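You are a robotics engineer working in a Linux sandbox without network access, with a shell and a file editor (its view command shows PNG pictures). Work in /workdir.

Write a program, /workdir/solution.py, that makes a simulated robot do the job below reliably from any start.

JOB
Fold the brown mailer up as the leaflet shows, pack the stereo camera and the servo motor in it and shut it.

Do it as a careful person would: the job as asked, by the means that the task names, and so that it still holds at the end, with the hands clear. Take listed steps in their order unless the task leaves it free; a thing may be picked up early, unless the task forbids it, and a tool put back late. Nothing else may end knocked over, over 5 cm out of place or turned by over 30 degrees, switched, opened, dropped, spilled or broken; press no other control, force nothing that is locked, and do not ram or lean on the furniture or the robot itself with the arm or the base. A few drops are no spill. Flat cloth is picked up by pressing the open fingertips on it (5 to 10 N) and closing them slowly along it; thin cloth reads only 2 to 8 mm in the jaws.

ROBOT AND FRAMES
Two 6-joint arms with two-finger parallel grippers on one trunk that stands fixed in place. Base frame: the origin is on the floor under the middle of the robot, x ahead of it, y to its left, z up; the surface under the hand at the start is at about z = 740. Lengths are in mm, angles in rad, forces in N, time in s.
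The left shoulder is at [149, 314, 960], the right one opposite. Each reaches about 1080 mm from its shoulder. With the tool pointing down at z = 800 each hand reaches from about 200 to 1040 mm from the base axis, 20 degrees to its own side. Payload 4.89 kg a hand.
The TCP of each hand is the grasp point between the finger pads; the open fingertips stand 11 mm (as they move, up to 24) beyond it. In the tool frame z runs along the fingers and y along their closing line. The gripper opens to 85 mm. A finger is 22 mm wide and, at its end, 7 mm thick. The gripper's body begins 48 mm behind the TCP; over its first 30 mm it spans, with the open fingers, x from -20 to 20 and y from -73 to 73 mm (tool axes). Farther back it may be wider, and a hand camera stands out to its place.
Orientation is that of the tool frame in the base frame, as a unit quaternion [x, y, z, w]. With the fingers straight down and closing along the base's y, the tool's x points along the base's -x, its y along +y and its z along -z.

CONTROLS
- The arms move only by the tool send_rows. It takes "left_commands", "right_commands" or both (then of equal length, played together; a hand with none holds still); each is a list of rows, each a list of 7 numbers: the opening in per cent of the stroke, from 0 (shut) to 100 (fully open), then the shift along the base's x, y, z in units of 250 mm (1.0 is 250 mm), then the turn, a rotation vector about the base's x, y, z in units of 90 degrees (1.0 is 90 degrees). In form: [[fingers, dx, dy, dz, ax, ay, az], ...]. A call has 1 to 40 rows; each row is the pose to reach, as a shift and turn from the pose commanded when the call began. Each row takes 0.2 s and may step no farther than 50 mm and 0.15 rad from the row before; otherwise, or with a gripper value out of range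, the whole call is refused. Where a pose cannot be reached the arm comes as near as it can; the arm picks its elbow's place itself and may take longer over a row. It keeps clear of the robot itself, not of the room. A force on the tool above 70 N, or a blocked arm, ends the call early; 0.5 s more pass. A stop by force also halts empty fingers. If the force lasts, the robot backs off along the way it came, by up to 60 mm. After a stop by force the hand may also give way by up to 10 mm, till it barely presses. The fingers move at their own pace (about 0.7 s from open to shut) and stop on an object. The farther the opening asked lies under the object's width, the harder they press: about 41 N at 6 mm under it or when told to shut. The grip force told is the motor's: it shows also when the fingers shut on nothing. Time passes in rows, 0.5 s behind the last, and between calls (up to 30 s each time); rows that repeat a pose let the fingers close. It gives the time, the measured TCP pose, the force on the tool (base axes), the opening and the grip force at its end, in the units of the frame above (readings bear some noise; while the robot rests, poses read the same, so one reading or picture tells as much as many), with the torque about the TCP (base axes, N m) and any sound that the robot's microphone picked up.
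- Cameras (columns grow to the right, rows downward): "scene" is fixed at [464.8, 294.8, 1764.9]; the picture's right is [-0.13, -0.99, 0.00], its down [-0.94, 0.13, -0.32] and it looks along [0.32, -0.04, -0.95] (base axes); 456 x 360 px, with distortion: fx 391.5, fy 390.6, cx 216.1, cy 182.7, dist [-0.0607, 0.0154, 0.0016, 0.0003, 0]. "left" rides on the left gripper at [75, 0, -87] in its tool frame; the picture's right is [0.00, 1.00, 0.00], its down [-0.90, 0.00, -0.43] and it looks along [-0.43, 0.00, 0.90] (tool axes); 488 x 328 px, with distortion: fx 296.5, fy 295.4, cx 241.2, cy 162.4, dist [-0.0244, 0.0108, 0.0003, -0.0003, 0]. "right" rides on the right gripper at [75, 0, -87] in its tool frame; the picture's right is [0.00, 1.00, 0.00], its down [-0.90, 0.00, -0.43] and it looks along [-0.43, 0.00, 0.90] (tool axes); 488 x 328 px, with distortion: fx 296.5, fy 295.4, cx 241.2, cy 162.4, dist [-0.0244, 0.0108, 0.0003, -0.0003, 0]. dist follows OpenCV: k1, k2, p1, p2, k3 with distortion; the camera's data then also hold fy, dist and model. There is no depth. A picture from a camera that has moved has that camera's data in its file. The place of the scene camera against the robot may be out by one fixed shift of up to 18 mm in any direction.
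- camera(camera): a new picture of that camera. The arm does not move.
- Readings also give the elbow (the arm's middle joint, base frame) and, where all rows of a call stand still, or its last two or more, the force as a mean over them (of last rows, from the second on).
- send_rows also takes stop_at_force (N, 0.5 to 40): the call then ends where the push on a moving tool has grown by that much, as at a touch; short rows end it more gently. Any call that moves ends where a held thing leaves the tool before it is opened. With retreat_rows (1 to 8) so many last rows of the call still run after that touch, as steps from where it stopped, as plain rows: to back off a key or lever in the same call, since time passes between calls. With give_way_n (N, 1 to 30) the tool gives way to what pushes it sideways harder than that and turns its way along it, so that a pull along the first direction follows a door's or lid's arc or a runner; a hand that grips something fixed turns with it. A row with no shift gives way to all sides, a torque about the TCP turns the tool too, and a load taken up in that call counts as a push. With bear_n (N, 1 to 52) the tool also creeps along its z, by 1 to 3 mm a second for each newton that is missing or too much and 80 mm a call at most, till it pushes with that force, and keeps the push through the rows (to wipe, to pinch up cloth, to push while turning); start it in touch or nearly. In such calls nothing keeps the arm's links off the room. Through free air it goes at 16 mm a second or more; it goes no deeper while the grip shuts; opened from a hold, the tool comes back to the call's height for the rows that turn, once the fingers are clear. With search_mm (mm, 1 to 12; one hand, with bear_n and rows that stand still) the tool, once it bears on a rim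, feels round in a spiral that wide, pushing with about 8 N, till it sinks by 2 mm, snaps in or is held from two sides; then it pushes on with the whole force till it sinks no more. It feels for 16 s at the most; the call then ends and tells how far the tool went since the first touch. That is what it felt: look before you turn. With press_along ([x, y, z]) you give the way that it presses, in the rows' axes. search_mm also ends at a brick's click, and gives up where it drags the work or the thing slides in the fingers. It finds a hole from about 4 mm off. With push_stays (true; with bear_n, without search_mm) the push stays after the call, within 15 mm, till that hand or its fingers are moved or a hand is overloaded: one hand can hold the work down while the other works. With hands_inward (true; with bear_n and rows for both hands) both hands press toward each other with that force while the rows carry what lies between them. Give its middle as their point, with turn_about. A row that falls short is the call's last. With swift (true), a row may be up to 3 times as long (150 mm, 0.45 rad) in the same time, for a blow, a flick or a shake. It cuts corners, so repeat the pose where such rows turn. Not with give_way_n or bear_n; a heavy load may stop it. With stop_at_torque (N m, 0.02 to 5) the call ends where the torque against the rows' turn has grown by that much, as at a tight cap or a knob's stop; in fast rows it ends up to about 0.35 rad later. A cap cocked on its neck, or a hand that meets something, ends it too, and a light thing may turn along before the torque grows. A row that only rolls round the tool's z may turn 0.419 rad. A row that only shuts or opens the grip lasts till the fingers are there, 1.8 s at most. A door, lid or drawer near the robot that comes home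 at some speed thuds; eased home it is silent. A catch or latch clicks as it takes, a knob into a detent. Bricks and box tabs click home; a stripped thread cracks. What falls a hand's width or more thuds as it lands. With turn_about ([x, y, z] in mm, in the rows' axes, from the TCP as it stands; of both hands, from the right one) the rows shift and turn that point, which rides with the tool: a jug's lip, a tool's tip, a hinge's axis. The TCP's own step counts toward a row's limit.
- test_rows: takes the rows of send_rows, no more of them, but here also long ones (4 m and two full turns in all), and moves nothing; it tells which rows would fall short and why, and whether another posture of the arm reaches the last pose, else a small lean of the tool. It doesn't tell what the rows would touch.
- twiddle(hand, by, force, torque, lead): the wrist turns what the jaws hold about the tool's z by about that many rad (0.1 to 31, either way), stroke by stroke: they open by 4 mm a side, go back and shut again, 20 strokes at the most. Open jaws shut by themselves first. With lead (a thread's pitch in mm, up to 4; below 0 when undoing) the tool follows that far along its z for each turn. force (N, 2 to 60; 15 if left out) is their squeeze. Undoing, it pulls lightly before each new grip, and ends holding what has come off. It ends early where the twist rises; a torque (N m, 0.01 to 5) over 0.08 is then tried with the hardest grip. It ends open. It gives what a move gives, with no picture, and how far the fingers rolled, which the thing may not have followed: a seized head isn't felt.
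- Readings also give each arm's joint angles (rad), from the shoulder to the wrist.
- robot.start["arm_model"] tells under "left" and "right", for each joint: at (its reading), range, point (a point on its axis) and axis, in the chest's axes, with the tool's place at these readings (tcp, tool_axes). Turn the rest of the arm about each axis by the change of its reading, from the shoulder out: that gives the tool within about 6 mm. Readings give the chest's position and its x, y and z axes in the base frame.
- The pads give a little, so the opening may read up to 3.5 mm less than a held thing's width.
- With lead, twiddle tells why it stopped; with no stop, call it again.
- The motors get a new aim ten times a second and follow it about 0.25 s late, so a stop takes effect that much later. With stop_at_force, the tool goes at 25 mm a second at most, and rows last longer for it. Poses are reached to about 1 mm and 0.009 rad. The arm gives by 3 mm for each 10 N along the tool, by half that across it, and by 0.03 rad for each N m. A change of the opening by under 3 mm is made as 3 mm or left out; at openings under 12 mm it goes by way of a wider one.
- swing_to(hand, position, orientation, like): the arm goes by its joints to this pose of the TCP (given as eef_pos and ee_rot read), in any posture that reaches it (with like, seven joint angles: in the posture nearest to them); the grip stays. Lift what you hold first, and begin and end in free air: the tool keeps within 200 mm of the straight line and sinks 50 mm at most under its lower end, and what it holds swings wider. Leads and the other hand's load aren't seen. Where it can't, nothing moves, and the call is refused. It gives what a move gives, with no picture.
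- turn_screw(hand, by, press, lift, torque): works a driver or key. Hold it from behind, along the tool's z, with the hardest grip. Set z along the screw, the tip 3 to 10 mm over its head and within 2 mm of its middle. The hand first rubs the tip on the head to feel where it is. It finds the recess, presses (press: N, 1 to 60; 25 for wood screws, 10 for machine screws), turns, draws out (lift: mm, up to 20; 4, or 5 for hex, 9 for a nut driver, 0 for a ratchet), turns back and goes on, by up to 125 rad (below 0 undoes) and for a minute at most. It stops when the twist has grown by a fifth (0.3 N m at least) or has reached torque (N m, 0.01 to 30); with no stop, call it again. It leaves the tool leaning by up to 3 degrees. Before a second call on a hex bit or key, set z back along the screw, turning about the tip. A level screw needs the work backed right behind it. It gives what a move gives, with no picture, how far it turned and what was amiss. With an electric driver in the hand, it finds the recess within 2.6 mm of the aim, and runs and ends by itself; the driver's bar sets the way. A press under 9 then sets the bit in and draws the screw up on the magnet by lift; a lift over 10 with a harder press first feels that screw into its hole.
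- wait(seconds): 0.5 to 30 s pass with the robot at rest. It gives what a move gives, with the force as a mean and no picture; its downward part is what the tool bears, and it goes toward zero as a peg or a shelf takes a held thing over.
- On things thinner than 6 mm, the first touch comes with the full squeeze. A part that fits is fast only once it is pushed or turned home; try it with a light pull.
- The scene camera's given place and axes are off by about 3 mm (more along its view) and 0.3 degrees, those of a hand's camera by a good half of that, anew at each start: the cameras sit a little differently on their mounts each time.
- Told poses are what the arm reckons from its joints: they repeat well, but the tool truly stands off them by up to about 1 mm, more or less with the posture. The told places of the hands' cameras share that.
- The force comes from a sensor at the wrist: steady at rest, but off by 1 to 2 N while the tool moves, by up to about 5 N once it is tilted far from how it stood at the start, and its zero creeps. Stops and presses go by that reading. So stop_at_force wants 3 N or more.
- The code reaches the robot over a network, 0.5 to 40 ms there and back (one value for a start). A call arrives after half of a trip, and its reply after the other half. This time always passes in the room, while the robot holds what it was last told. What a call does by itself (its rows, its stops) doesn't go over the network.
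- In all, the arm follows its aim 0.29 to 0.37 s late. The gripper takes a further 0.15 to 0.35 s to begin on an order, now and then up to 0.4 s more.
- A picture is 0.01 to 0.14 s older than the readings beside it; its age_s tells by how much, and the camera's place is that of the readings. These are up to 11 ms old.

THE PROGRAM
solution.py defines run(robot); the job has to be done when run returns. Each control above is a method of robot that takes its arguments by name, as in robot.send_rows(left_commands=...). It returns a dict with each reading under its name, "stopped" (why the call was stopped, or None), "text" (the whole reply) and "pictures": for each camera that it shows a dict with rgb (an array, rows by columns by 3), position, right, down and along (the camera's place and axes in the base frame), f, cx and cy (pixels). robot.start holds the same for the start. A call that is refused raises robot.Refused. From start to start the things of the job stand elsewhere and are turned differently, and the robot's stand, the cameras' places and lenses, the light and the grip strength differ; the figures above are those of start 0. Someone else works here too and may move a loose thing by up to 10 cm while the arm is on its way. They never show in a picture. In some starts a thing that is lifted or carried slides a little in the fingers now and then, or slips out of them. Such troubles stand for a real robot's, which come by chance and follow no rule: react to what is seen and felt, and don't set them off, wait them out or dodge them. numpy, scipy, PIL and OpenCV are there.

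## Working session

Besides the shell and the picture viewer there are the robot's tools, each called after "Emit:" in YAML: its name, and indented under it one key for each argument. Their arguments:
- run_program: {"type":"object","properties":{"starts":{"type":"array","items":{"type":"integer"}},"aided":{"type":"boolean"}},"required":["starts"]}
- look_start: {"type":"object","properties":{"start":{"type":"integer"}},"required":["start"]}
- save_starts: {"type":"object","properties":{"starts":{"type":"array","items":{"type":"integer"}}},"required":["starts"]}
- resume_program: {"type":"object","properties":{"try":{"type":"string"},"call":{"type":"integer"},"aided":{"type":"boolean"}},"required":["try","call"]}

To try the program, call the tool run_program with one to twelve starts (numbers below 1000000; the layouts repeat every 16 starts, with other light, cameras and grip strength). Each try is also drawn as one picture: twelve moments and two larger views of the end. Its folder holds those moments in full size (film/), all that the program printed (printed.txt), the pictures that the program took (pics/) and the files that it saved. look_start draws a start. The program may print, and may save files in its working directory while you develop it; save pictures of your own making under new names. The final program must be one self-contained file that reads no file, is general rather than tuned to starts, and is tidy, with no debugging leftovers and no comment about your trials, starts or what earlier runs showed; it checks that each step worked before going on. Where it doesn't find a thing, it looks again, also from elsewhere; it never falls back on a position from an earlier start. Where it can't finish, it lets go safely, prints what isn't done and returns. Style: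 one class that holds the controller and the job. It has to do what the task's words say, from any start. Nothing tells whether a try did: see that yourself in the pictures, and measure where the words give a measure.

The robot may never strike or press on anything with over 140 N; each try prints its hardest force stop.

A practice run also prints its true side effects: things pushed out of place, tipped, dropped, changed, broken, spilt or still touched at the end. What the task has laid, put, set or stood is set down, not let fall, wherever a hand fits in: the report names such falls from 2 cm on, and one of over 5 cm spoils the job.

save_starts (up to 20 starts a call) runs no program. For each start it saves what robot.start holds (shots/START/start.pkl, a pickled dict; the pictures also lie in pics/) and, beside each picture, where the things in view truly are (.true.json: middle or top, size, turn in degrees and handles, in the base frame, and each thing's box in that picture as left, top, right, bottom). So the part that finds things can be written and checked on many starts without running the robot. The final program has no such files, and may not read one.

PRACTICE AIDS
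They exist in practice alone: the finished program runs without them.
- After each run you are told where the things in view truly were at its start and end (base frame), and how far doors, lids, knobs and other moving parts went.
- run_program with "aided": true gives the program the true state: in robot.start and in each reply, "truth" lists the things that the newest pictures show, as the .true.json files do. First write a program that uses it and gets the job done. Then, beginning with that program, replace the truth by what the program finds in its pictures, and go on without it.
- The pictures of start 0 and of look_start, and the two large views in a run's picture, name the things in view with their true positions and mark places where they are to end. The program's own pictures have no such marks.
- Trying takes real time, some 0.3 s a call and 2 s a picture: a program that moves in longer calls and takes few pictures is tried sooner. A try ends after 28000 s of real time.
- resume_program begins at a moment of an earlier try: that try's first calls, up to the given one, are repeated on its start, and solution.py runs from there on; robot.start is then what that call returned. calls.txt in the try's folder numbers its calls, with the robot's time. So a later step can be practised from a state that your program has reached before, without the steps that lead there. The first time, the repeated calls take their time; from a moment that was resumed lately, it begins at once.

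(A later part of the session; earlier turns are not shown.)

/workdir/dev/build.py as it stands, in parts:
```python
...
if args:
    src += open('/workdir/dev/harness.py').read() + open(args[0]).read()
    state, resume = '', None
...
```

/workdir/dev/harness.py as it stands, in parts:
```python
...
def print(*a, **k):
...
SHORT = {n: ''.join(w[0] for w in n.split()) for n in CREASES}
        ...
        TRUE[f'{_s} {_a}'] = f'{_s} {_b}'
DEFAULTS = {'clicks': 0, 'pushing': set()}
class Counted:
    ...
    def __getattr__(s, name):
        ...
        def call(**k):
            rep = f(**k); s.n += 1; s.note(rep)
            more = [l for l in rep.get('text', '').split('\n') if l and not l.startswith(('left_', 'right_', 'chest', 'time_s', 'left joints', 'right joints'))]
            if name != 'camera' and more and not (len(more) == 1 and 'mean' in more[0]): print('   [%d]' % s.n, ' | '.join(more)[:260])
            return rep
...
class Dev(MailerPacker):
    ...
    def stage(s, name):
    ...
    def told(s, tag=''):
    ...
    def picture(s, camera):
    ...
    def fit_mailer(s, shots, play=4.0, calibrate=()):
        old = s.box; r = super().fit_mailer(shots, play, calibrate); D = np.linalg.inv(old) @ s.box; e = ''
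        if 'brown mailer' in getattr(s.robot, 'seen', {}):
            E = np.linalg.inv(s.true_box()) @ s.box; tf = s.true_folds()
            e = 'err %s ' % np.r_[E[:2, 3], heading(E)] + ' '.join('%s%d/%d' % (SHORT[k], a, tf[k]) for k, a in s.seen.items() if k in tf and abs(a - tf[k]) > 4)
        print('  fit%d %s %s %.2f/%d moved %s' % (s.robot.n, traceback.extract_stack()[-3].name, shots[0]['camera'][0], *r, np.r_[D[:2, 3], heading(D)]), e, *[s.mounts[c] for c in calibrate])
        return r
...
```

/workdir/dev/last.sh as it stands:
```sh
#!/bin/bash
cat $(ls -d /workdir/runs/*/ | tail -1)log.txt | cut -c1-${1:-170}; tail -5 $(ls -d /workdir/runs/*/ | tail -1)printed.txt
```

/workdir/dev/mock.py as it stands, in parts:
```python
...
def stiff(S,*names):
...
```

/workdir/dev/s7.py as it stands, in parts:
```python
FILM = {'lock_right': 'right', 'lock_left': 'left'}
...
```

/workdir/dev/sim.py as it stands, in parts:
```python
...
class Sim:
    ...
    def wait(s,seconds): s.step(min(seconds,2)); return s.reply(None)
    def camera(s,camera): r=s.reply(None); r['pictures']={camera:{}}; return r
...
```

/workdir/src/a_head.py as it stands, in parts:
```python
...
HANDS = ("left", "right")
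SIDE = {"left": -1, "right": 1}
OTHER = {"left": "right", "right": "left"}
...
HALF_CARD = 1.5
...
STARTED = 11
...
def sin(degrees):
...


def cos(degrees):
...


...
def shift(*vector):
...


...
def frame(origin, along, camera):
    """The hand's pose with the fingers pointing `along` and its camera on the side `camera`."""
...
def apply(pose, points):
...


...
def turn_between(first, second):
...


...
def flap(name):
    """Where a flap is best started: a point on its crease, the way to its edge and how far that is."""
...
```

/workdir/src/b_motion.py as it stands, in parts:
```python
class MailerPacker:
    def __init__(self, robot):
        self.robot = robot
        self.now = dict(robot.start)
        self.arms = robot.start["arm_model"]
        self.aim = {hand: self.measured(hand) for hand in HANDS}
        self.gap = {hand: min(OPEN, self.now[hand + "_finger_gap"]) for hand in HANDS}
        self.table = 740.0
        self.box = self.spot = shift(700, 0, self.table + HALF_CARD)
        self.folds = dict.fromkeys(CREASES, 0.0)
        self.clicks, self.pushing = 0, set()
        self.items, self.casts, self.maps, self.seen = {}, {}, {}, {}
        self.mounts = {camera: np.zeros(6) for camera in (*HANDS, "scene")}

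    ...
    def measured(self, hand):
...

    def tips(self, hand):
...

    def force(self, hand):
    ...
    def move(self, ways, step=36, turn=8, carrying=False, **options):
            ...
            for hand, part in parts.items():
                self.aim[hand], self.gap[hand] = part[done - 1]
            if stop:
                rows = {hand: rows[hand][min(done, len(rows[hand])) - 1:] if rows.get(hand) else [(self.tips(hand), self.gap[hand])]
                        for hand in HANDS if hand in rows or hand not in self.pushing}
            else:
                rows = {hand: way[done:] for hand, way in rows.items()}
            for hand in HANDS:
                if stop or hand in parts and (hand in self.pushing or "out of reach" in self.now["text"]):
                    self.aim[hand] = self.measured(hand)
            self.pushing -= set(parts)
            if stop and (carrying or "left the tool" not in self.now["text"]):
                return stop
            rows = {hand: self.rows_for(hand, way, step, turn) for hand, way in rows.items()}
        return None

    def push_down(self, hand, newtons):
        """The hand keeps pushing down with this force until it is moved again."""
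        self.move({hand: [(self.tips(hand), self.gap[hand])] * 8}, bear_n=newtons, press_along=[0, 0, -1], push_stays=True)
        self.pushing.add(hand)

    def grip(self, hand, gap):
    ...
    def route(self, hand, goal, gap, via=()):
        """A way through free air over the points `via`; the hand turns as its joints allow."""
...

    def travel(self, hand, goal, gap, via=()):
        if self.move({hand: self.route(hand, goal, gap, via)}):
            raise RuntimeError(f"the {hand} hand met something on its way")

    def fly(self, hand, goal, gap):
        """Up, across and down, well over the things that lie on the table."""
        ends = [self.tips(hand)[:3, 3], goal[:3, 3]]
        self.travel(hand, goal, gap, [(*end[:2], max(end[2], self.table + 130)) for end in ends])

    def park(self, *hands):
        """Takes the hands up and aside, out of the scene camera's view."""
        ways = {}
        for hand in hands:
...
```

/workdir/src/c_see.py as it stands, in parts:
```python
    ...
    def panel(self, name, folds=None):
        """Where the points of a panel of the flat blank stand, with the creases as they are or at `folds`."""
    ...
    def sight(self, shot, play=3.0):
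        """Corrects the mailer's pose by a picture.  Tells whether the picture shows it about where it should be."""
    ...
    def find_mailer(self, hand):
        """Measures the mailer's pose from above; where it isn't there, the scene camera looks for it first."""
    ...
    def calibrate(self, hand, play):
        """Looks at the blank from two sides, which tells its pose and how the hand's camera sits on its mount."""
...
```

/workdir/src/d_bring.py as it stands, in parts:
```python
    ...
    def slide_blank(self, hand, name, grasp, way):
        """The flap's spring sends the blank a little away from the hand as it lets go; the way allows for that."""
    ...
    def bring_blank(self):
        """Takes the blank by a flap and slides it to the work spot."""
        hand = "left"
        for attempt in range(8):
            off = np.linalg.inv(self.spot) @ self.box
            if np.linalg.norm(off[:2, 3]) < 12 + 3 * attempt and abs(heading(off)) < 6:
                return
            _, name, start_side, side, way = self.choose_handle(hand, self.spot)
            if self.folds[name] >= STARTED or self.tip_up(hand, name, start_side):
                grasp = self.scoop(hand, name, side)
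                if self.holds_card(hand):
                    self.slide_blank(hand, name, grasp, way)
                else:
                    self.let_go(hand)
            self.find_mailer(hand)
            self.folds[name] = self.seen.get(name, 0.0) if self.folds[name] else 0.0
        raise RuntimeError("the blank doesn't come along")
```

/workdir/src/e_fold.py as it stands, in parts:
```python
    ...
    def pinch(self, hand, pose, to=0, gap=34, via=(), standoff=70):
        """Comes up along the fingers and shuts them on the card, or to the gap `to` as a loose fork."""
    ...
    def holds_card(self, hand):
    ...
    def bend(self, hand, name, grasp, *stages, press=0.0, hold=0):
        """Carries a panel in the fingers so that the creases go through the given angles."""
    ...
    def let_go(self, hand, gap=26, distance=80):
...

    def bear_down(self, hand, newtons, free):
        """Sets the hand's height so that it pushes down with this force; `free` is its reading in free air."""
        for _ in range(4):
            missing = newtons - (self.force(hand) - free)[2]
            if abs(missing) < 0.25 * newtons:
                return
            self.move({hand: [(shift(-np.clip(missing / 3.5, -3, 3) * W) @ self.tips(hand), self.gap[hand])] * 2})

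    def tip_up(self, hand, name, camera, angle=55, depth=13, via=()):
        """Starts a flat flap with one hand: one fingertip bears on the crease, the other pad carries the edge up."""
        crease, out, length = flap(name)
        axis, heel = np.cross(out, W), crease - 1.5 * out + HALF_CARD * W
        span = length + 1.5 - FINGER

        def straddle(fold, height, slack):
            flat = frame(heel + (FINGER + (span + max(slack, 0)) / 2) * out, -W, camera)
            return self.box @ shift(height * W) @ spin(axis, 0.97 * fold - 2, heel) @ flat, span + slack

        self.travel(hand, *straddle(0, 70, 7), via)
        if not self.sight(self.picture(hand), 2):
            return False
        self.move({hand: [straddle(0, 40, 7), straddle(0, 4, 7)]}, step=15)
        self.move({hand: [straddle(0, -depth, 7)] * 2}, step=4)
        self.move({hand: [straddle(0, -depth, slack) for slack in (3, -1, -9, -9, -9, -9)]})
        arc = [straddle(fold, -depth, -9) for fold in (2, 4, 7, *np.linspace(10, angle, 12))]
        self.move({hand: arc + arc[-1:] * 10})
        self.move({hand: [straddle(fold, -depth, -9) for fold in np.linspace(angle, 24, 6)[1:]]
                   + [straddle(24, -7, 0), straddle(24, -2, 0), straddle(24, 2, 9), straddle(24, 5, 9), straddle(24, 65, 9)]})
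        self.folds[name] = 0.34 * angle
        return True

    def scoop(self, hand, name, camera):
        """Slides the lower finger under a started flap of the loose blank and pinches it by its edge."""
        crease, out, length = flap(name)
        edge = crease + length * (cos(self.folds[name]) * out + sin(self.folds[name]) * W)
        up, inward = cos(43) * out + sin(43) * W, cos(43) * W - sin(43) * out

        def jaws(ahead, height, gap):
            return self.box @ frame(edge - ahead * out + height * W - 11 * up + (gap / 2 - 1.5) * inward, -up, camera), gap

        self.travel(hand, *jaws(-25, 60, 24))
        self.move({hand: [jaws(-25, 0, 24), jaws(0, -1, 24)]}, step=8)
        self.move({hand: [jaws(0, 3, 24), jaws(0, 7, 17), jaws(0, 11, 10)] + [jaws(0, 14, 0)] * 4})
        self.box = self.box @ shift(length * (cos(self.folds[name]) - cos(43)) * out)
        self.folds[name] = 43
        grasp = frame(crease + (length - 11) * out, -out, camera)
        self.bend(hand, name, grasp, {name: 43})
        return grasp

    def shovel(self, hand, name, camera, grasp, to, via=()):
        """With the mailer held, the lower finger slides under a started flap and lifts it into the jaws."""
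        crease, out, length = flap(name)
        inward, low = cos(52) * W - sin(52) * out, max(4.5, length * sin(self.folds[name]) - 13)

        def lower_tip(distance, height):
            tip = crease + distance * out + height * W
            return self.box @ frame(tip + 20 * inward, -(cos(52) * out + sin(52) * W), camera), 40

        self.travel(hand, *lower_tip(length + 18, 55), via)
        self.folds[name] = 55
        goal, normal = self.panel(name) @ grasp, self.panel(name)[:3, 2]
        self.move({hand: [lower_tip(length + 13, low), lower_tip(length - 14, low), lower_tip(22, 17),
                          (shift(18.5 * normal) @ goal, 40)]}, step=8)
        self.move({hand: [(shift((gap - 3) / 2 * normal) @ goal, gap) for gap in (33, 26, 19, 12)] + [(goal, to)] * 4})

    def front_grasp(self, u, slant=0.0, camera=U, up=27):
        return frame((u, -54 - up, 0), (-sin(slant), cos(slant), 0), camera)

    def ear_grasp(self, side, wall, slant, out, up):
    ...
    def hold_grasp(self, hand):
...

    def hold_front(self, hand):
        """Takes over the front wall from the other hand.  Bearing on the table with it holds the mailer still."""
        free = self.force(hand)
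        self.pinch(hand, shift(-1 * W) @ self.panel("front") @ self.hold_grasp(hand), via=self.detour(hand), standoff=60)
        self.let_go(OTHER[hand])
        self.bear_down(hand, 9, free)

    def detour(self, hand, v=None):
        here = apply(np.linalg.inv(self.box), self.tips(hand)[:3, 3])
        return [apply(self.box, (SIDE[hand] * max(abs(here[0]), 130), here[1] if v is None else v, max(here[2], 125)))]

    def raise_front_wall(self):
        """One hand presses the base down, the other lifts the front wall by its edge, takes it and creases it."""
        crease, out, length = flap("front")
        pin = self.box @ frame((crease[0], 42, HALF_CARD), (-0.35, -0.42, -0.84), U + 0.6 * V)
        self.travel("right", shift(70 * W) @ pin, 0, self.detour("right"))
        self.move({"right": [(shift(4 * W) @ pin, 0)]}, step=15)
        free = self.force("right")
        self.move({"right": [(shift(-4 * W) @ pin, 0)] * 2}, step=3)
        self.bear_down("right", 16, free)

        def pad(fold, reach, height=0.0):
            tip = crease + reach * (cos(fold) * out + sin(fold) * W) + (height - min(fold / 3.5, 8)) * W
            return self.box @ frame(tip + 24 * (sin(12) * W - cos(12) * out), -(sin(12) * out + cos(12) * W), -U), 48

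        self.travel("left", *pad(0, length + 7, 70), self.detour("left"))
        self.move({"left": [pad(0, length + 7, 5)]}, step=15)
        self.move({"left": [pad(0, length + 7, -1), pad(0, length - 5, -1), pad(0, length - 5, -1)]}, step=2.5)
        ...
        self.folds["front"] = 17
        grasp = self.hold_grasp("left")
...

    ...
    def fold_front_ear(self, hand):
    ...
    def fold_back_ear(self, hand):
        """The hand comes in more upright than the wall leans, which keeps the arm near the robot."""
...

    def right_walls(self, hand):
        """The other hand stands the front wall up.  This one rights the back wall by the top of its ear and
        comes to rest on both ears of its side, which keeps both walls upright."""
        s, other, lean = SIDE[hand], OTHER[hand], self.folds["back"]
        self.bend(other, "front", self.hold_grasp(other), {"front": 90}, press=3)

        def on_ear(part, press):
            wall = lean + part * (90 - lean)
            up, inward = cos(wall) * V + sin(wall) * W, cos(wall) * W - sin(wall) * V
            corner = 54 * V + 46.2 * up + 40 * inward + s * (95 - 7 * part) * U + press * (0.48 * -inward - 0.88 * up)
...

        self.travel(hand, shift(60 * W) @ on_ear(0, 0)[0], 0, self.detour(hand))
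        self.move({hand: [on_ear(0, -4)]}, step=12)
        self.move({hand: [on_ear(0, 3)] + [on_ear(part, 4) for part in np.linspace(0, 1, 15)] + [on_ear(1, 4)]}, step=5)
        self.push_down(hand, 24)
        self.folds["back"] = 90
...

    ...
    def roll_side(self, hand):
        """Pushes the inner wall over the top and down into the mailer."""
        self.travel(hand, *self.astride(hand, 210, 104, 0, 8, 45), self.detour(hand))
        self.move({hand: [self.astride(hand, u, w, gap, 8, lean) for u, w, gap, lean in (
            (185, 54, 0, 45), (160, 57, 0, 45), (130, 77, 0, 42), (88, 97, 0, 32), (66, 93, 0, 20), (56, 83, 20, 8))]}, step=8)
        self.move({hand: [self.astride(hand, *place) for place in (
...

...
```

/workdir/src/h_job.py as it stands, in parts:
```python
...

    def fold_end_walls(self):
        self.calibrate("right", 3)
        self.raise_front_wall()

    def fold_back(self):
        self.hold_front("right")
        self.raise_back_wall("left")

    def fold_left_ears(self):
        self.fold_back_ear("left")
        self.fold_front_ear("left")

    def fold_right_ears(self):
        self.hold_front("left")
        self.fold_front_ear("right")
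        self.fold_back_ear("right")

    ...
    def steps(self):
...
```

```bash
cd /workdir; python3 - <<'EOF'
def sub(p,*pairs):
    s=open(p).read()
    for a,b in pairs:
        assert s.count(a)==1,(p,a,s.count(a))
        s=s.replace(a,b)
    open(p,'w').write(s)
def between(p,a,b,new):
    s=open(p).read(); i=s.index(a); j=s.index(b,i) if b else len(s)
    open(p,'w').write(s[:i]+new+s[j:])
open('dev/ed.py','w').write('''def sub(p,*pairs):
    s=open(p).read()
    for a,b in pairs:
        assert s.count(a)==1,(p,a,s.count(a))
        s=s.replace(a,b)
    open(p,'w').write(s)
def between(p,a,b,new):
    s=open(p).read(); i=s.index(a); j=s.index(b,i) if b else len(s)
    open(p,'w').write(s[:i]+new+s[j:])
''')
sub('src/b_motion.py',
("""if stop or hand in parts and (hand in self.pushing or "out of reach" in self.now["text"]):""","""if stop or hand in parts and hand in self.pushing:"""),
("""        self.clicks, self.pushing = 0, set()\n""","""        self.clicks, self.pushing = 0, set()\n        self.unloaded = {hand: self.force(hand) for hand in HANDS}\n"""),
("bear_n=newtons, press_along=[0, 0, -1], push_stays=True)","bear_n=float(newtons + self.unloaded[hand][2]),\n                  press_along=[0, 0, -1], push_stays=True)"))
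between('src/b_motion.py',"    def travel(","    def fly(",'''    def travel(self, hand, goal, gap, via=()):
        """Goes to a pose in free air.  There the hand must stand where it is aimed, which sets the aim right."""
        if self.move({hand: self.route(hand, goal, gap, via)}):
            raise RuntimeError(f"the {hand} hand met something on its way")
        off = np.linalg.inv(self.aim[hand]) @ self.measured(hand)
        if "out of reach" not in self.now["text"] and (np.linalg.norm(off[:3, 3]) > 1.6 or np.linalg.norm(turn_between(off, np.eye(4))) > 0.02):
            self.now.update(self.robot.wait(seconds=0.5))
            self.aim[hand] = self.measured(hand)
            self.move({hand: [(goal, gap)]})
        self.unloaded[hand] = self.force(hand)

''')
between('src/e_fold.py',"    def bear_down(","    def tip_up(",'''    def bear_down(self, hand, newtons):
        """Sets the hand's height so that it pushes down with this force and stays stiff."""
        for _ in range(4):
            missing = newtons - (self.force(hand) - self.unloaded[hand])[2]
            if abs(missing) < 0.25 * newtons:
                return
            self.move({hand: [(shift(-np.clip(missing / 3.5, -3, 3) * W) @ self.tips(hand), self.gap[hand])] * 2})

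''')
sub('src/e_fold.py',
("""        if not self.sight(self.picture(hand), 2):
            return False
        self.move({hand: [straddle(0, 40""","""        if not self.sight(self.picture(hand), 2) and not self.holds_card(OTHER[hand]):
            return False
        self.move({hand: [straddle(0, 40"""),
("""        edge = crease + length * (cos(self.folds[name]) * out + sin(self.folds[name]) * W)
        up, inward = cos(43) * out + sin(43) * W, cos(43) * W - sin(43) * out

        def jaws(ahead, height, gap):
""","""        up, inward = cos(43) * out + sin(43) * W, cos(43) * W - sin(43) * out

        def jaws(ahead, height, gap):
            edge = crease + length * (cos(self.folds[name]) * out + sin(self.folds[name]) * W)
"""),
("""        self.travel(hand, *jaws(-25, 60, 24))
        self.move({hand: [jaws(-25, 0, 24)""","""        self.travel(hand, *jaws(-25, 60, 24))
        if not self.started(hand, name, 3) or not self.seen:
            return None
        self.move({hand: [jaws(-25, 60, 24), jaws(-25, 0, 24)"""),
("""        self.bend(hand, name, grasp, {name: 43})
        return grasp
""","""        self.bend(hand, name, grasp, {name: 43})
        if self.holds_card(hand):
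            return grasp
        self.let_go(hand)
        return None
"""),
("""    def scoop(self""","""    def started(self, hand, name, play):
        \"\"\"Looks whether a flap stands high enough for a finger to get under it.\"\"\"
        self.sight(self.picture(hand), play)
        angle = self.seen.get(name, self.folds[name])
        self.folds[name] = angle if angle > 7 else 0.0
        return angle > 7

    def scoop(self"""))
between('src/e_fold.py',"    def shovel(","    def front_grasp(",'''    def shovel(self, hand, name, camera, grasp):
        """With the mailer held, the lower finger slides under a started flap and lifts it into the jaws."""
        crease, out, length = flap(name)
        inward = cos(52) * W - sin(52) * out

        def lower_tip(distance, height):
            tip = crease + distance * out + height * W
            return self.box @ frame(tip + 20 * inward, -(cos(52) * out + sin(52) * W), camera), 40

        self.travel(hand, *lower_tip(length + 18, 55), self.detour(hand) if "inner" in name else ())
        if not self.started(hand, name, 2):
            return False
        low, self.folds[name] = max(4.5, length * sin(self.folds[name]) - 13), 55
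        goal, normal = self.panel(name) @ grasp, self.panel(name)[:3, 2]
        self.move({hand: [lower_tip(length + 13, low), lower_tip(length - 14, low), lower_tip(22, 17),
                          (shift(18.5 * normal) @ goal, 40)]}, step=8)
        self.move({hand: [(shift((gap - 3) / 2 * normal) @ goal, gap) for gap in (33, 26, 19, 12)] + [(goal, 0)] * 4})
        if self.holds_card(hand):
            return True
        self.let_go(hand)
        self.folds[name] = 0.0
        return False

    def take_flap(self, hand, name, camera, grasp, start):
        """Gets a flap of the held mailer into the jaws; `start` raises it off the table where it lies flat."""
        for _ in range(4):
            if self.folds[name] < STARTED:
                start()
            if self.shovel(hand, name, camera, grasp):
                return
        raise RuntimeError(f"the {name} panel won't come up")

''')
between('src/e_fold.py',"    def hold_front(","    def detour(",'''    def hold_front(self, hand):
        """Takes over the front wall from the other hand.  Bearing on the table with it holds the mailer still."""
        for _ in range(3):
            self.pinch(hand, shift(-1 * W) @ self.panel("front") @ self.hold_grasp(hand), via=self.detour(hand), standoff=60)
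            if self.holds_card(hand):
                self.let_go(OTHER[hand])
                self.bear_down(hand, 9)
                return
            self.let_go(hand, 34)
            self.sight(self.picture(hand))
        raise RuntimeError("the front wall can't be taken over")

''')
between('src/e_fold.py',"    def raise_front_wall(","    def right_walls(",'''    def pin_base(self):
        """The right hand presses the loose blank down, in line with the push that will start the front wall."""
        pin = frame((flap("front")[0][0], 42, HALF_CARD), (-0.35, -0.42, -0.84), U + 0.6 * V)
        self.travel("right", shift(70 * W) @ self.box @ pin, 0, self.detour("right"))
        if not self.sight(self.picture("right"), 2):
            return False
        self.move({"right": [(shift(4 * W) @ self.box @ pin, 0)]}, step=15)
        self.move({"right": [(shift(-3 * W) @ self.box @ pin, 0)] * 2}, step=3)
        self.push_down("right", 20)
        return True

    def start_front_wall(self):
        """A pad pushes on the front wall's edge and carries it up by friction."""
        crease, out, length = flap("front")

        def pad(fold, reach, height=0.0):
            tip = crease + reach * (cos(fold) * out + sin(fold) * W) + (height - min(fold / 3.5, 8)) * W
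            return self.box @ frame(tip + 24 * (sin(12) * W - cos(12) * out), -(sin(12) * out + cos(12) * W), -U), 48

        self.travel("left", *pad(0, length + 7, 70), self.detour("left"))
        self.sight(self.picture("left"), 2)
        self.move({"left": [pad(0, length + 7, 5)]}, step=15)
        self.move({"left": [pad(0, length + 7, -1), pad(0, length - 5, -1), pad(0, length - 5, -1)]}, step=2.5)
        self.move({"left": [pad(fold, length - 5 + fold / 15, -1) for fold in (2, 4, 7, *range(10, 56, 5), 55, 55, 55, 55)]
                   + [pad(35, length + 1, 6), pad(25, length + 16, 12), pad(25, length + 20, 35)]})
        self.folds["front"] = 17

    def raise_front_wall(self):
        """Card springs back, so each crease is folded well past square and held there for a moment."""
        grasp, pin = self.hold_grasp("left"), self.tips("right")
        self.take_flap("left", "front", -U, grasp, self.start_front_wall)
        self.move({"right": [(shift(apply(self.box, (170, 0, 110)) - pin[:3, 3]) @ pin, 0)]})
        self.bend("left", "front", grasp, {"front": 128}, hold=12)
        self.bend("left", "front", grasp, {"front": 68})
        if not self.holds_card("left"):
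            raise RuntimeError("the front wall has slipped away")

    def raise_back_wall(self, hand):
        """The back wall is raised by one of its ears."""
        ear = hand + " back ear"
        grasp = self.ear_grasp(hand, "back", 48, 20, 22)
        self.take_flap(hand, ear, -V, grasp, lambda: self.tip_up(hand, ear, -V, via=self.detour(hand)))
        self.bend(hand, ear, grasp, {"back": 30, ear: 42}, {"back": 72, ear: 2}, {"back": 128, ear: -2}, press=1, hold=12)
        self.bend(hand, ear, grasp, {"back": 52, ear: 18})
        if not self.release_card(hand, 26):
            raise RuntimeError("the back wall has slipped away")
        self.folds["back"] = 51

    def release_card(self, hand, gap=20, distance=80):
        """Lets go of a panel, and tells whether it was still in the jaws."""
        if self.gap[hand]:
            self.grip(hand, 0)
        held = self.holds_card(hand)
        self.let_go(hand, gap, distance)
        return held

    def fold_ear(self, hand, wall):
        """The jaws take the ear as a loose fork.  At the back the hand comes in more upright than the wall
        leans, which keeps the arm near the robot."""
        ear, lean = f"{hand} {wall} ear", self.folds[wall]
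        grasp = self.ear_grasp(hand, wall, 42, 29, 27) if wall == "back" else self.ear_grasp(hand, wall, 0, 37, 34)
        for self.folds[ear] in (self.folds[ear], 30, 60):
            upright, pose = self.panel(ear, {"back": 72}) @ grasp, self.panel(ear) @ grasp
            pose[:3, :3] = upright[:3, :3]
            self.pinch(hand, pose, 20, 36, self.detour(hand), standoff=55)
            self.move({hand: [(upright, 13)] + [(upright, 6)] * 3})
            self.folds[wall] = 72 if wall == "back" else lean
            self.bend(hand, ear, grasp, {ear: 60}, {ear: 140, wall: lean}, hold=10)
            self.bend(hand, ear, grasp, {ear: 64})
            if self.release_card(hand):
                return
        raise RuntimeError(f"the {ear} won't fold in")

    def raise_side(self, hand):
        """Creases the inner wall, then stands the outer wall up by it."""
        s, inner, outer = SIDE[hand], hand + " inner", hand + " outer"
        grasp = frame((183 * s, 0, 0), -s * U, -V)
        self.take_flap(hand, inner, -V, grasp, lambda: self.tip_up(hand, inner, -V, 42, via=self.detour(hand)))
        self.bend(hand, inner, grasp, {outer: 15, inner: 78}, hold=5)
        self.bend(hand, inner, grasp, {outer: 50, inner: 30}, {outer: 89, inner: 15}, hold=10)
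        self.bend(hand, inner, grasp, {outer: 42, inner: 30})
        if not self.release_card(hand, 20, 60):
            raise RuntimeError(f"the {hand} side wall has slipped away")

''')
sub('src/e_fold.py',
("""        s, other, lean = SIDE[hand], OTHER[hand], self.folds["back"]
""","""        s, other = SIDE[hand], OTHER[hand]
"""),
("""            wall = lean + part * (90 - lean)
""","""            wall = self.folds["back"] + part * (90 - self.folds["back"])
"""),
("""0, self.detour(hand))
        self.move({hand: [on_ear(0, -4)]}""","""0, self.detour(hand))
        self.sight(self.picture(hand), 2)
        self.folds["back"] = self.seen.get("back", self.folds["back"])
        self.move({hand: [on_ear(0, -4)]}"""),
("""8, 45), self.detour(hand))
""","""8, 45), self.detour(hand))
        self.sight(self.picture(hand), 2)
"""))
sub('src/d_bring.py',
("""                if self.holds_card(hand):
                    self.slide_blank(hand, name, grasp, way)
                else:
                    self.let_go(hand)
""","""                if grasp is not None:
                    self.slide_blank(hand, name, grasp, way)
"""))
sub('src/g_shut.py',("""        free = self.force(hand)
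        self.move({hand: [(shift(-8 * W) @ pose, 0)] * 2}, step=3)
        self.bear_down(hand, 22, free)""","""        self.move({hand: [(shift(-5 * W) @ pose, 0)] * 2}, step=3)
        self.push_down(hand, 22)"""))
between('src/h_job.py',"    def fold_end_walls(","    def fold_back(",'''    def fold_end_walls(self):
        for _ in range(4):
            self.bring_blank()
            self.park("left")
            if self.calibrate("right", 3) and self.pin_base():
                return self.raise_front_wall()
            self.park("right")
            self.find_mailer("left")
        raise RuntimeError("the blank doesn't stay in its place")

''')
sub('src/h_job.py',('self.fold_back_ear("left")','self.fold_ear("left", "back")'),('self.fold_front_ear("left")','self.fold_ear("left", "front")'),
('self.fold_back_ear("right")','self.fold_ear("right", "back")'),('self.fold_front_ear("right")','self.fold_ear("right", "front")'))
sub('dev/harness.py',("'pushing': set()}","'pushing': set(), 'unloaded': {h: np.zeros(3) for h in HANDS}}"))
open('dev/s7.py','w').write('''FILM = {}
VERBOSE = ('pack_camera', 'pack_servo')
LOOKS = ('fold_wings', 'shut')
def script(b):
    plain, plain_move = b.travel, b.move
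    def travel(hand, *a, **k):
        plain(hand, *a, **k)
        if traceback.extract_stack()[-2].name not in ('fly', 'tip_up'):
            b.picture(hand); b.told(traceback.extract_stack()[-2].name)
    def move(ways, *a, **k):
        r = plain_move(ways, *a, **k)
        b.robot.camera(camera=b.filming); b.told('%d %s' % (b.robot.n, ' '.join(str(apply(np.linalg.inv(b.box), b.tips(h)[:3, 3])) + ' g%.1f' % b.now[h + '_finger_gap'] for h in ways)))
        return r
    for step in b.steps():
        if b.stage(step.__name__):
            b.verbose = step.__name__ in VERBOSE
            if step.__name__ in LOOKS: b.travel = travel
            b.filming = FILM.get(step.__name__)
            if b.filming: b.move = move
            try: step()
            finally:
                b.__dict__.pop('travel', None); b.__dict__.pop('move', None)
''')
sub('dev/harness.py',("        print('  fit%d %s %s","        if 'brown mailer' in getattr(s.robot, 'seen', {}): e += ' |' + ' '.join('%s%d' % (SHORT[k], a) for k, a in sorted(tf.items()) if abs(a - s.folds[k]) > 9)\n        print('  fit%d %s %s"),
("            if name != 'camera' and more","            if name == 'wait': print('   wait', s.n)\n            if name != 'camera' and more"))
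EOF
dev/build.py dev/s7.py 42_0 fold_end_walls
```

```text
resume try 042_start0 call 39
```

Emit:
resume_program:
  try: "042_start0"
  call: 39
  aided: true

```text
start 0: the program ran to its end; ended at 768 s after 261 calls; force stops 0; side effects: none; picture: runs/045_start0/film.png
truly, at the start (base frame, mm): brown mailer middle [744.0, 389.0, 741.0], turned -136.0 degrees; stereo camera middle [983.0, 435.0, 750.0], turned 166.0 degrees; brown mailer inside top [747.0, 386.0, 743.0], turned -136.0 degrees; servo motor middle [622.0, 127.0, 749.0], turned 145.0 degrees; brown mailer right front ear middle [609.0, 373.0, 741.0], turned to -0.0 degrees (shut 90.0, open 0.0); brown mailer front wall middle [687.0, 449.0, 741.0], turned to -0.0 degrees (shut 90.0, open 0.0)
truly, at the end (base frame, mm): brown mailer middle [517.0, 10.0, 741.0], turned -90.0 degrees; brown mailer lid middle [518.0, 10.0, 798.0], turned to 91.5 degrees (shut 90.0, open 0.0); brown mailer right wall top middle [518.0, -76.0, 801.0], turned to 89.7 degrees (shut 90.0, open 0.0); brown mailer front wall middle [463.0, 9.0, 771.0], turned to 89.4 degrees (shut 90.0, open 0.0); brown mailer tuck flap middle [466.0, 9.0, 770.0], turned to 88.1 degrees (shut 90.0, open 0.0); brown mailer right outer wall middle [518.0, -79.0, 771.0], turned to 89.5 degrees (shut 90.0, open 0.0); brown mailer right lid wing middle [519.0, -65.0, 777.0], turned to 95.2 degrees (shut 90.0, open 0.0); brown mailer right inner wall middle [518.0, -72.0, 772.0], turned to 89.6 degrees (shut 90.0, open 0.0); brown mailer left wall top middle [517.0, 95.0, 800.0], turned to 91.3 degrees (shut 90.0, open 0.0); brown mailer left lid wing middle [518.0, 85.0, 777.0], turned to 94.8 degrees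 (shut 90.0, open 0.0); brown mailer left inner wall middle [517.0, 91.0, 771.0], turned to 88.0 degrees (shut 90.0, open 0.0); brown mailer back wall middle [571.0, 10.0, 771.0], turned to 91.0 degrees (shut 90.0, open 0.0); brown mailer left outer wall middle [517.0, 98.0, 771.0], turned to 89.5 degrees (shut 90.0, open 0.0); brown mailer left back ear middle [547.0, 95.0, 769.0], turned to 89.5 degrees (shut 90.0, open 0.0); stapler arm middle [777.0, -340.0, 781.0], turned to -0.0 degrees (shut 0.0, open 9.0); stapler middle [778.0, -339.0, 756.0], turned -155.0 degrees
truly, parts that move: brown mailer right front ear turns from 90 (shut) to 0 (open) degrees: -0 at the start, -0 to 137 on the way, 89.5 at the end; brown mailer front wall turns from 90 (shut) to 0 (open) degrees: -0 at the start, -0 to 123.5 on the way, 89.4 at the end; brown mailer right inner wall turns from 90 (shut) to 0 (open) degrees: 0 at the start, 0 to 139.6 on the way, 89.6 at the end; brown mailer right wall top turns from 90 (shut) to 0 (open) degrees: 0 at the start, -2.2 to 91.4 on the way, 89.7 at the end; brown mailer right outer wall turns from 90 (shut) to 0 (open) degrees: -0 at the start, -0.1 to 90.5 on the way, 89.5 at the end; brown mailer right back ear turns from 90 (shut) to 0 (open) degrees: 0 at the start, 0 to 138.6 on the way, 89.5 at the end; brown mailer right lid wing turns from 90 (shut) to 0 (open) degrees: 0 at the start, -0.1 to 169 on the way, 95.2 at the end; brown mailer back wall turns from 90 (shut) to 0 (open) degrees: -0 at the start, -0.2 to 127.7 on the way, 91 at the end
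```

```bash
cd /workdir; dev/last.sh 210 | sed 's/  */ /g; s/ z74[12] tilt0//'
```

```text
== fold_end_walls call 39 t 89
 fit44 fold_end_walls r 1.00/424 moved [ 1.1 0.4 -0.2] err [ 0.3 0.8 -0. ] | [ 0.4 0.5 1.2 -0. 0. 0. ]
 fit46 pin_base r 0.84/73 moved [-0.9 -1. -0.2] err [-0.6 -0.1 -0.2] |
 fit51 start_front_wall l 0.90/44 moved [0.3 0.5 0.3] err [-0.3 -0.6 0.1] |
 fit56 started l 0.90/86 moved [-0.2 2.5 -0.2] err [-0.5 -2.1 -0.2] |
== fold_back call 61 t 148
 fit72 tip_up l 0.93/50 moved [-0.4 -2.4 -0.1] err [ 0. 1.5 -0.2] |
 fit79 started l 0.91/120 moved [ 0.4 0. -0.1] err [ 0.4 1.5 -0.3] |
== fold_left_ears call 86 t 209
== fold_right_ears call 104 t 259
== raise_sides call 130 t 331
 fit132 started r 0.74/112 moved [ 0.9 -0.9 -0.1] err [ 0.3 -0.4 0.6] lbe55/64 |
 fit147 tip_up l 0.91/61 moved [-1.8 0.2 0.2] err [-0.5 0.9 -0.2] |rbe76 rfe75
 fit154 started l 0.69/84 moved [0.1 0.2 0.1] err [-0.4 1.1 -0.1] |rbe76 rfe75
== lock_right call 161 t 408
 fit164 right_walls l 0.86/97 moved [-1. 2.3 0.2] err [0.6 0.3 0. ] |lbe75 rbe76 rfe84
 fit171 roll_side r 0.74/159 moved [-0.2 -0.9 -1. ] err [0.4 0.5 0. ] f86/92 l0/-4 |lbe86 lfe87
 [180] heard: click, click
== lock_left call 181 t 474
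 fit184 roll_side l 0.58/137 moved [-0.6 1.6 0.3] err [0.9 1.1 0.4] rt0/91 |rbe89 rfe89 ri89 ro89 rt91
 [188] heard: click, click
== pack_camera call 194 t 510
 m195 [ 498.7 -142.6 348.5] R[ 0. 1. -0.] g85.3/0 L[-2. 3. -4.] g24.0/0
 m196 [-10.5 -23.2 300.5] L[-1. 0. -0.] g85.3/0
 fit197 find_mailer l 0.98/256 moved [-1. -0.9 -0.1] err [-0.1 0.2 0.3] lfe82/89 |
 m198 [-439.1 436.3 101.7] L[-1. 1. -1.] g66.4/0
 item199 stere l [-0.3 0.1 -0. ] [983.0, 435.0, 750.0]
 m200 [-432.6 461.5 4.7] L[-2. 1. -1.] g66.4/0
 m201 [-432.6 461.5 4.7] L[-2. 1. -1.] g34.0/40
 m202 [-432.6 461.5 16.7] L[-1. 0. -1.] g34.0/40
 m203 [-426.6 357.2 16.7] L[-2. 1. -1.] g34.0/39
 m204 [-426.6 357.2 2.7] L[-1. 1. 0.] g34.0/39
 m205 [-426.6 357.2 2.7] L[-2. 1. -1.] g44.0/0
 m206 [-426.6 357.2 2.7] L[-2. 0. -1.] g65.9/0
 m207 [-430.5 340.8 70.6] L[-2. 1. -1.] g65.9/0
 m208 [-426.6 357.2 102. ] L[-0. -0. 0.] g65.9/0
 item209 stere l [ 0.1 0.4 -0. ] [879.0, 430.0, 750.0]
 m210 [-426.9 356.3 2. ] L[-1. 0. 0.] g65.9/0
 m211 [-426.9 356.3 2. ] L[-1. -0. -0.] g34.0/40
 m212 [-426.9 356.3 14. ] L[-0. 0. -0.] g34.0/40
 [213] stopped in row 10 (left hand): the held thing left the tool; the commanded pose is now the measured one
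 m213 [-318.7 260.8 14.1] L[-2. 1. 0.] g11.9/0
 m214 [-318.7 260.8 14.1] L[-1. 0. 0.] g50.0/0
 m215 [-318.2 258.8 84.1] L[-1. -0. -0.] g50.0/0 R[-0. 1. -1.] g85.3/0
 m216 [-318.7 260.8 102. ] L[-1. 0. 0.] g65.9/0 R[ 0. 1. -1.] g85.3/0
 item217 stere l [0. 0.3 0.3] [797.0, 355.0, 750.0]
 m218 [-350.8 275.3 102. ] L[-1. -0. 0.] g65.9/0
 item219 stere l [0.4 0.1 0.3] [797.0, 355.0, 750.0]
 m220 [-350.6 275.7 2. ] L[-0. -0. 0.] g65.9/0
 m221 [-350.6 275.7 2. ] L[-0. 0. -0.] g34.0/40
 m222 [-350.6 275.7 14. ] L[-1. 0. -1.] g34.0/40
 m223 [-160. 3. 16.] L[-2. 0. -1.] g34.0/40
 m224 [-26. 3. 72.] L[-0. 1. -1.] g34.0/39
 m226 [-34. 2.5 72. ] L[-0. 1. -1.] g34.0/39
 [227] stopped in row 14 (left hand): the force on the tool changed by as much as was asked; the commanded pose now lies on the row's line, as far along as the tool got
 m227 [-33.9 2.5 10.2] L[-0. 1. 0.] g34.0/40
 m228 [-33.9 2.5 10.2] L[ 0. 1. -0.] g40.8/0
 m229 [-19.5 -6.3 93.5] L[-0. 1. -1.] g40.8/0
 m230 [-479.9 -153.5 348.5] L[-0. 0. -0.] g85.3/0
== pack_servo call 230 t 586
 m231 [ 35.4 -177.8 102. ] R[-1. 1. -0.] g66.4/0
 item232 servo r [0.5 0. 1. ] [335.0, -15.0, 749.0]
 m233 [ 30.4 -179.4 2. ] R[ 0. 1. -0.] g66.4/0
 m234 [ 30.4 -179.4 2. ] R[ 0. 1. -0.] g38.9/39
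 m235 [ 30.4 -179.4 14. ] R[-0. 0. -2.] g38.9/40
 m236 [ 30. -135. 16.] R[ 0. 0. -1.] g38.9/40
 m237 [26. 3. 72.] R[-0. 0. -1.] g38.9/40
 m238 [34. 4. 72.] R[-0. 1. -2.] g38.9/39
 [239] stopped in row 14 (right hand): the force on the tool changed by as much as was asked; the commanded pose now lies on the row's line, as far along as the tool got
 m239 [34.1 3.7 7. ] R[0. 2. 1.] g38.9/40
 m240 [34.1 3.7 7. ] R[-0. 0. 0.] g45.6/0
 m241 [19.4 -4.9 90.3] R[ 0. 0. -1.] g45.6/0
== fold_wings call 241 t 613
 fit243 find_mailer r 0.97/253 moved [ 0.9 0.1 -0.2] err [0.8 0.3 0.1] rfe82/89 |
 T press_side b90 f90 lbe89 lfe89 li87 lo89 lt91 ri89 rt90 | d [-0.8 -0.3] -0 L[-2. -1. -1.] g0.0/33
 T pinch b90 f90 lbe89 lfe89 li87 lo89 lt91 rt90 | d [-0.8 -0.3] -0 L[-3. -6. 20.] g0.0/31
 T fold_wing f90 lbe89 lfe89 li87 lo90 lt91 rbe89 ro89 rt90 rw57 | d [0.2 0.7] -0 L[-3. -2. 21.] g0.0/31
 T press_side lbe89 lfe89 li87 lo90 lt91 rbe89 rfe89 ri89 ro89 rt89 rw95 | d [0.2 0.7] -0 L[-3. -1. 21.] g0.0/31
 T pinch b89 f90 lt91 rbe89 rfe89 ri89 ro90 rt89 rw95 | d [0.2 0.7] -0 L[-2. -1. -0.] g34.0/0 R[ 1. -4. 22.] g0.0/31
 T fold_wing f90 lbe89 lo89 lt91 lw57 rbe90 rfe90 ri89 ro90 rt89 rw95 | d [-0.8 1.7] -0 L[-5. -3. -3.] g40.0/0 R[ 1. -2. 21.] g0.0/31
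== shut call 281 t 714
 T pinch b90 f90 lt91 lw94 rbe90 rfe90 ri89 ro90 rt89 rw95 | d [-0.8 1.7] -0 R[ 1. -1. 21.] g0.0/31
 T shut_lid b89 f90 lt91 lw94 l-2 rbe90 rfe90 ri89 ro90 rt89 rw95 t43 | d [-0.8 2.7] -0 L[ 0. -1. 1.] g59.9/0 R[ 1. 1. 21.] g0.0/30
== end call 300 t 768
```

View /workdir/runs/045_start0/film.png

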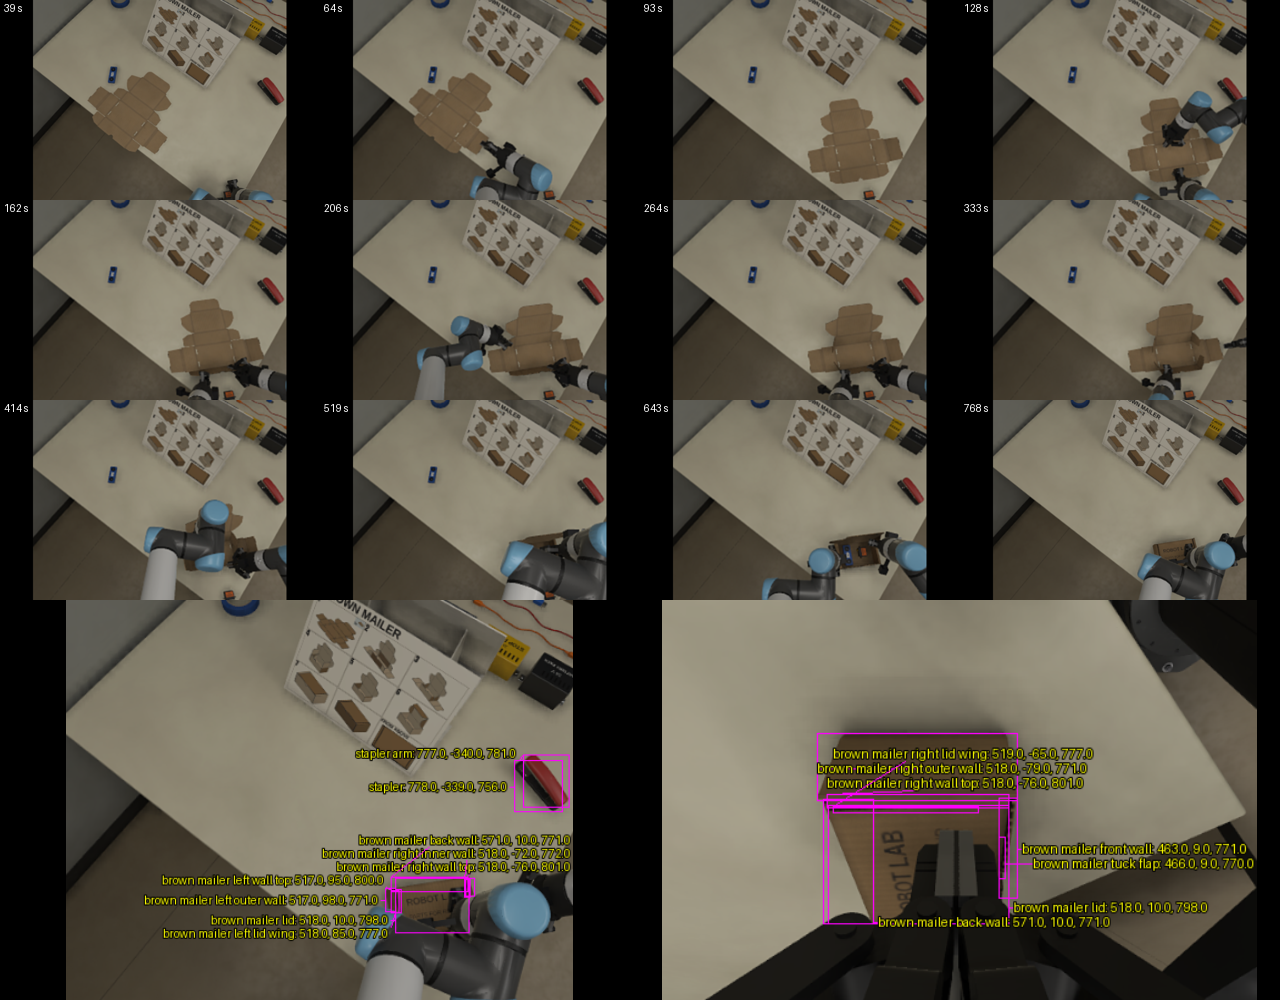

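```bash
cd /workdir; cp -r src src_045; python3 dev/v_looks.py '045_start0/look_*' 'wing|shut|pack|lay' 4 | cut -c1-170; ls runs/045_start0/look_2[0-9]* | tr '\n' ' '
```

```text
197 l view_mailer/look_down 0.97/253 [0.  0.3 0.3] [-0.3  0.2  0.2] sd [0.4 0.2 0.1] lfe82/89
199 l pack/pick 0.00/0 [3.  2.  1.5] [-3.  -3.  -1.5] sd [3.  3.  1.5] 
209 l pack/pick 0.00/0 [3.  2.  1.5] [-3.  -3.  -1.5] sd [3.  3.  1.5] 
217 l pack/pick 0.00/0 [3.  2.  1.5] [-3.  -3.  -1.5] sd [3.  3.  1.5] 
219 l pack/pick 0.00/0 [3.  2.  1.5] [-3.  -3.  -1.5] sd [3.  3.  1.5] 
225 l lay_in/overhang 0.71/82 [1.6 1.2 0.5] [0.6 0.2 0.1] sd [0.8 0.1 0.1] 
232 r pack/pick 0.91/58 [0.2 0.  0.1] [ 0.2 -0.   0. ] sd [0.3 0.2 0.2] 
243 r view_mailer/look_down 0.97/252 [1.1 0.3 0.1] [ 0.2  0.3 -0. ] sd [0.4 0.2 0.1] 
246 l fold_wings/press_side 0.78/67 [0.5 0.4 0.3] [ 0.2 -0.2 -0.2] sd [0.3 0.4 0.3] 
251 r fold_wing/pinch 1.02/303 [ 0.7  2.5 -0.5] [ 0.6  2.5 -0.4] sd [0.2 0.2 0.1] 
259 r fold_wings/fold_wing 0.84/145 [ 0.9  0.5 -0.2] [ 0.2  0.3 -0.1] sd [0.5 0.3 0.1] rbe81/89
264 r fold_wings/press_side 0.94/97 [-0.1 -0.2 -0.2] [-0.1 -0.2 -0.2] sd [0.2 0.3 0.2] 
270 l fold_wing/pinch 0.83/140 [0.6 7.  1.2] [ 0.5  0.7 -0.1] sd [0.2 0.4 0.2] 
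278 l fold_wings/fold_wing 0.86/147 [0.4 0.4 0.4] [0.2 0.2 0.3] sd [0.3 0.3 0.2] 
283 l fold_tuck_flap/pinch 0.72/249 [1.8 7.6 0.4] [-0.6  7.4  0.4] sd [0.3 0.3 0.1] f82/90 rw88/95
291 l shut/shut_lid 0.67/88 [ 1.6  0.  -0.3] [ 1.1 -0.2 -0.3] sd [0.6 0.3 0.2] 
runs/045_start0/look_209.pk runs/045_start0/look_217.pk runs/045_start0/look_219.pk runs/045_start0/look_225.pk runs/045_start0/look_232.pk runs/045_start0/look_243.pk runs/045_start0/look_246.pk runs/045_start0/look_251.pk runs/045_start0/look_259.pk runs/045_start0/look_264.pk runs/045_start0/look_270.pk runs/045_start0/look_278.pk runs/045_start0/look_283.pk runs/045_start0/look_291.pk 
```

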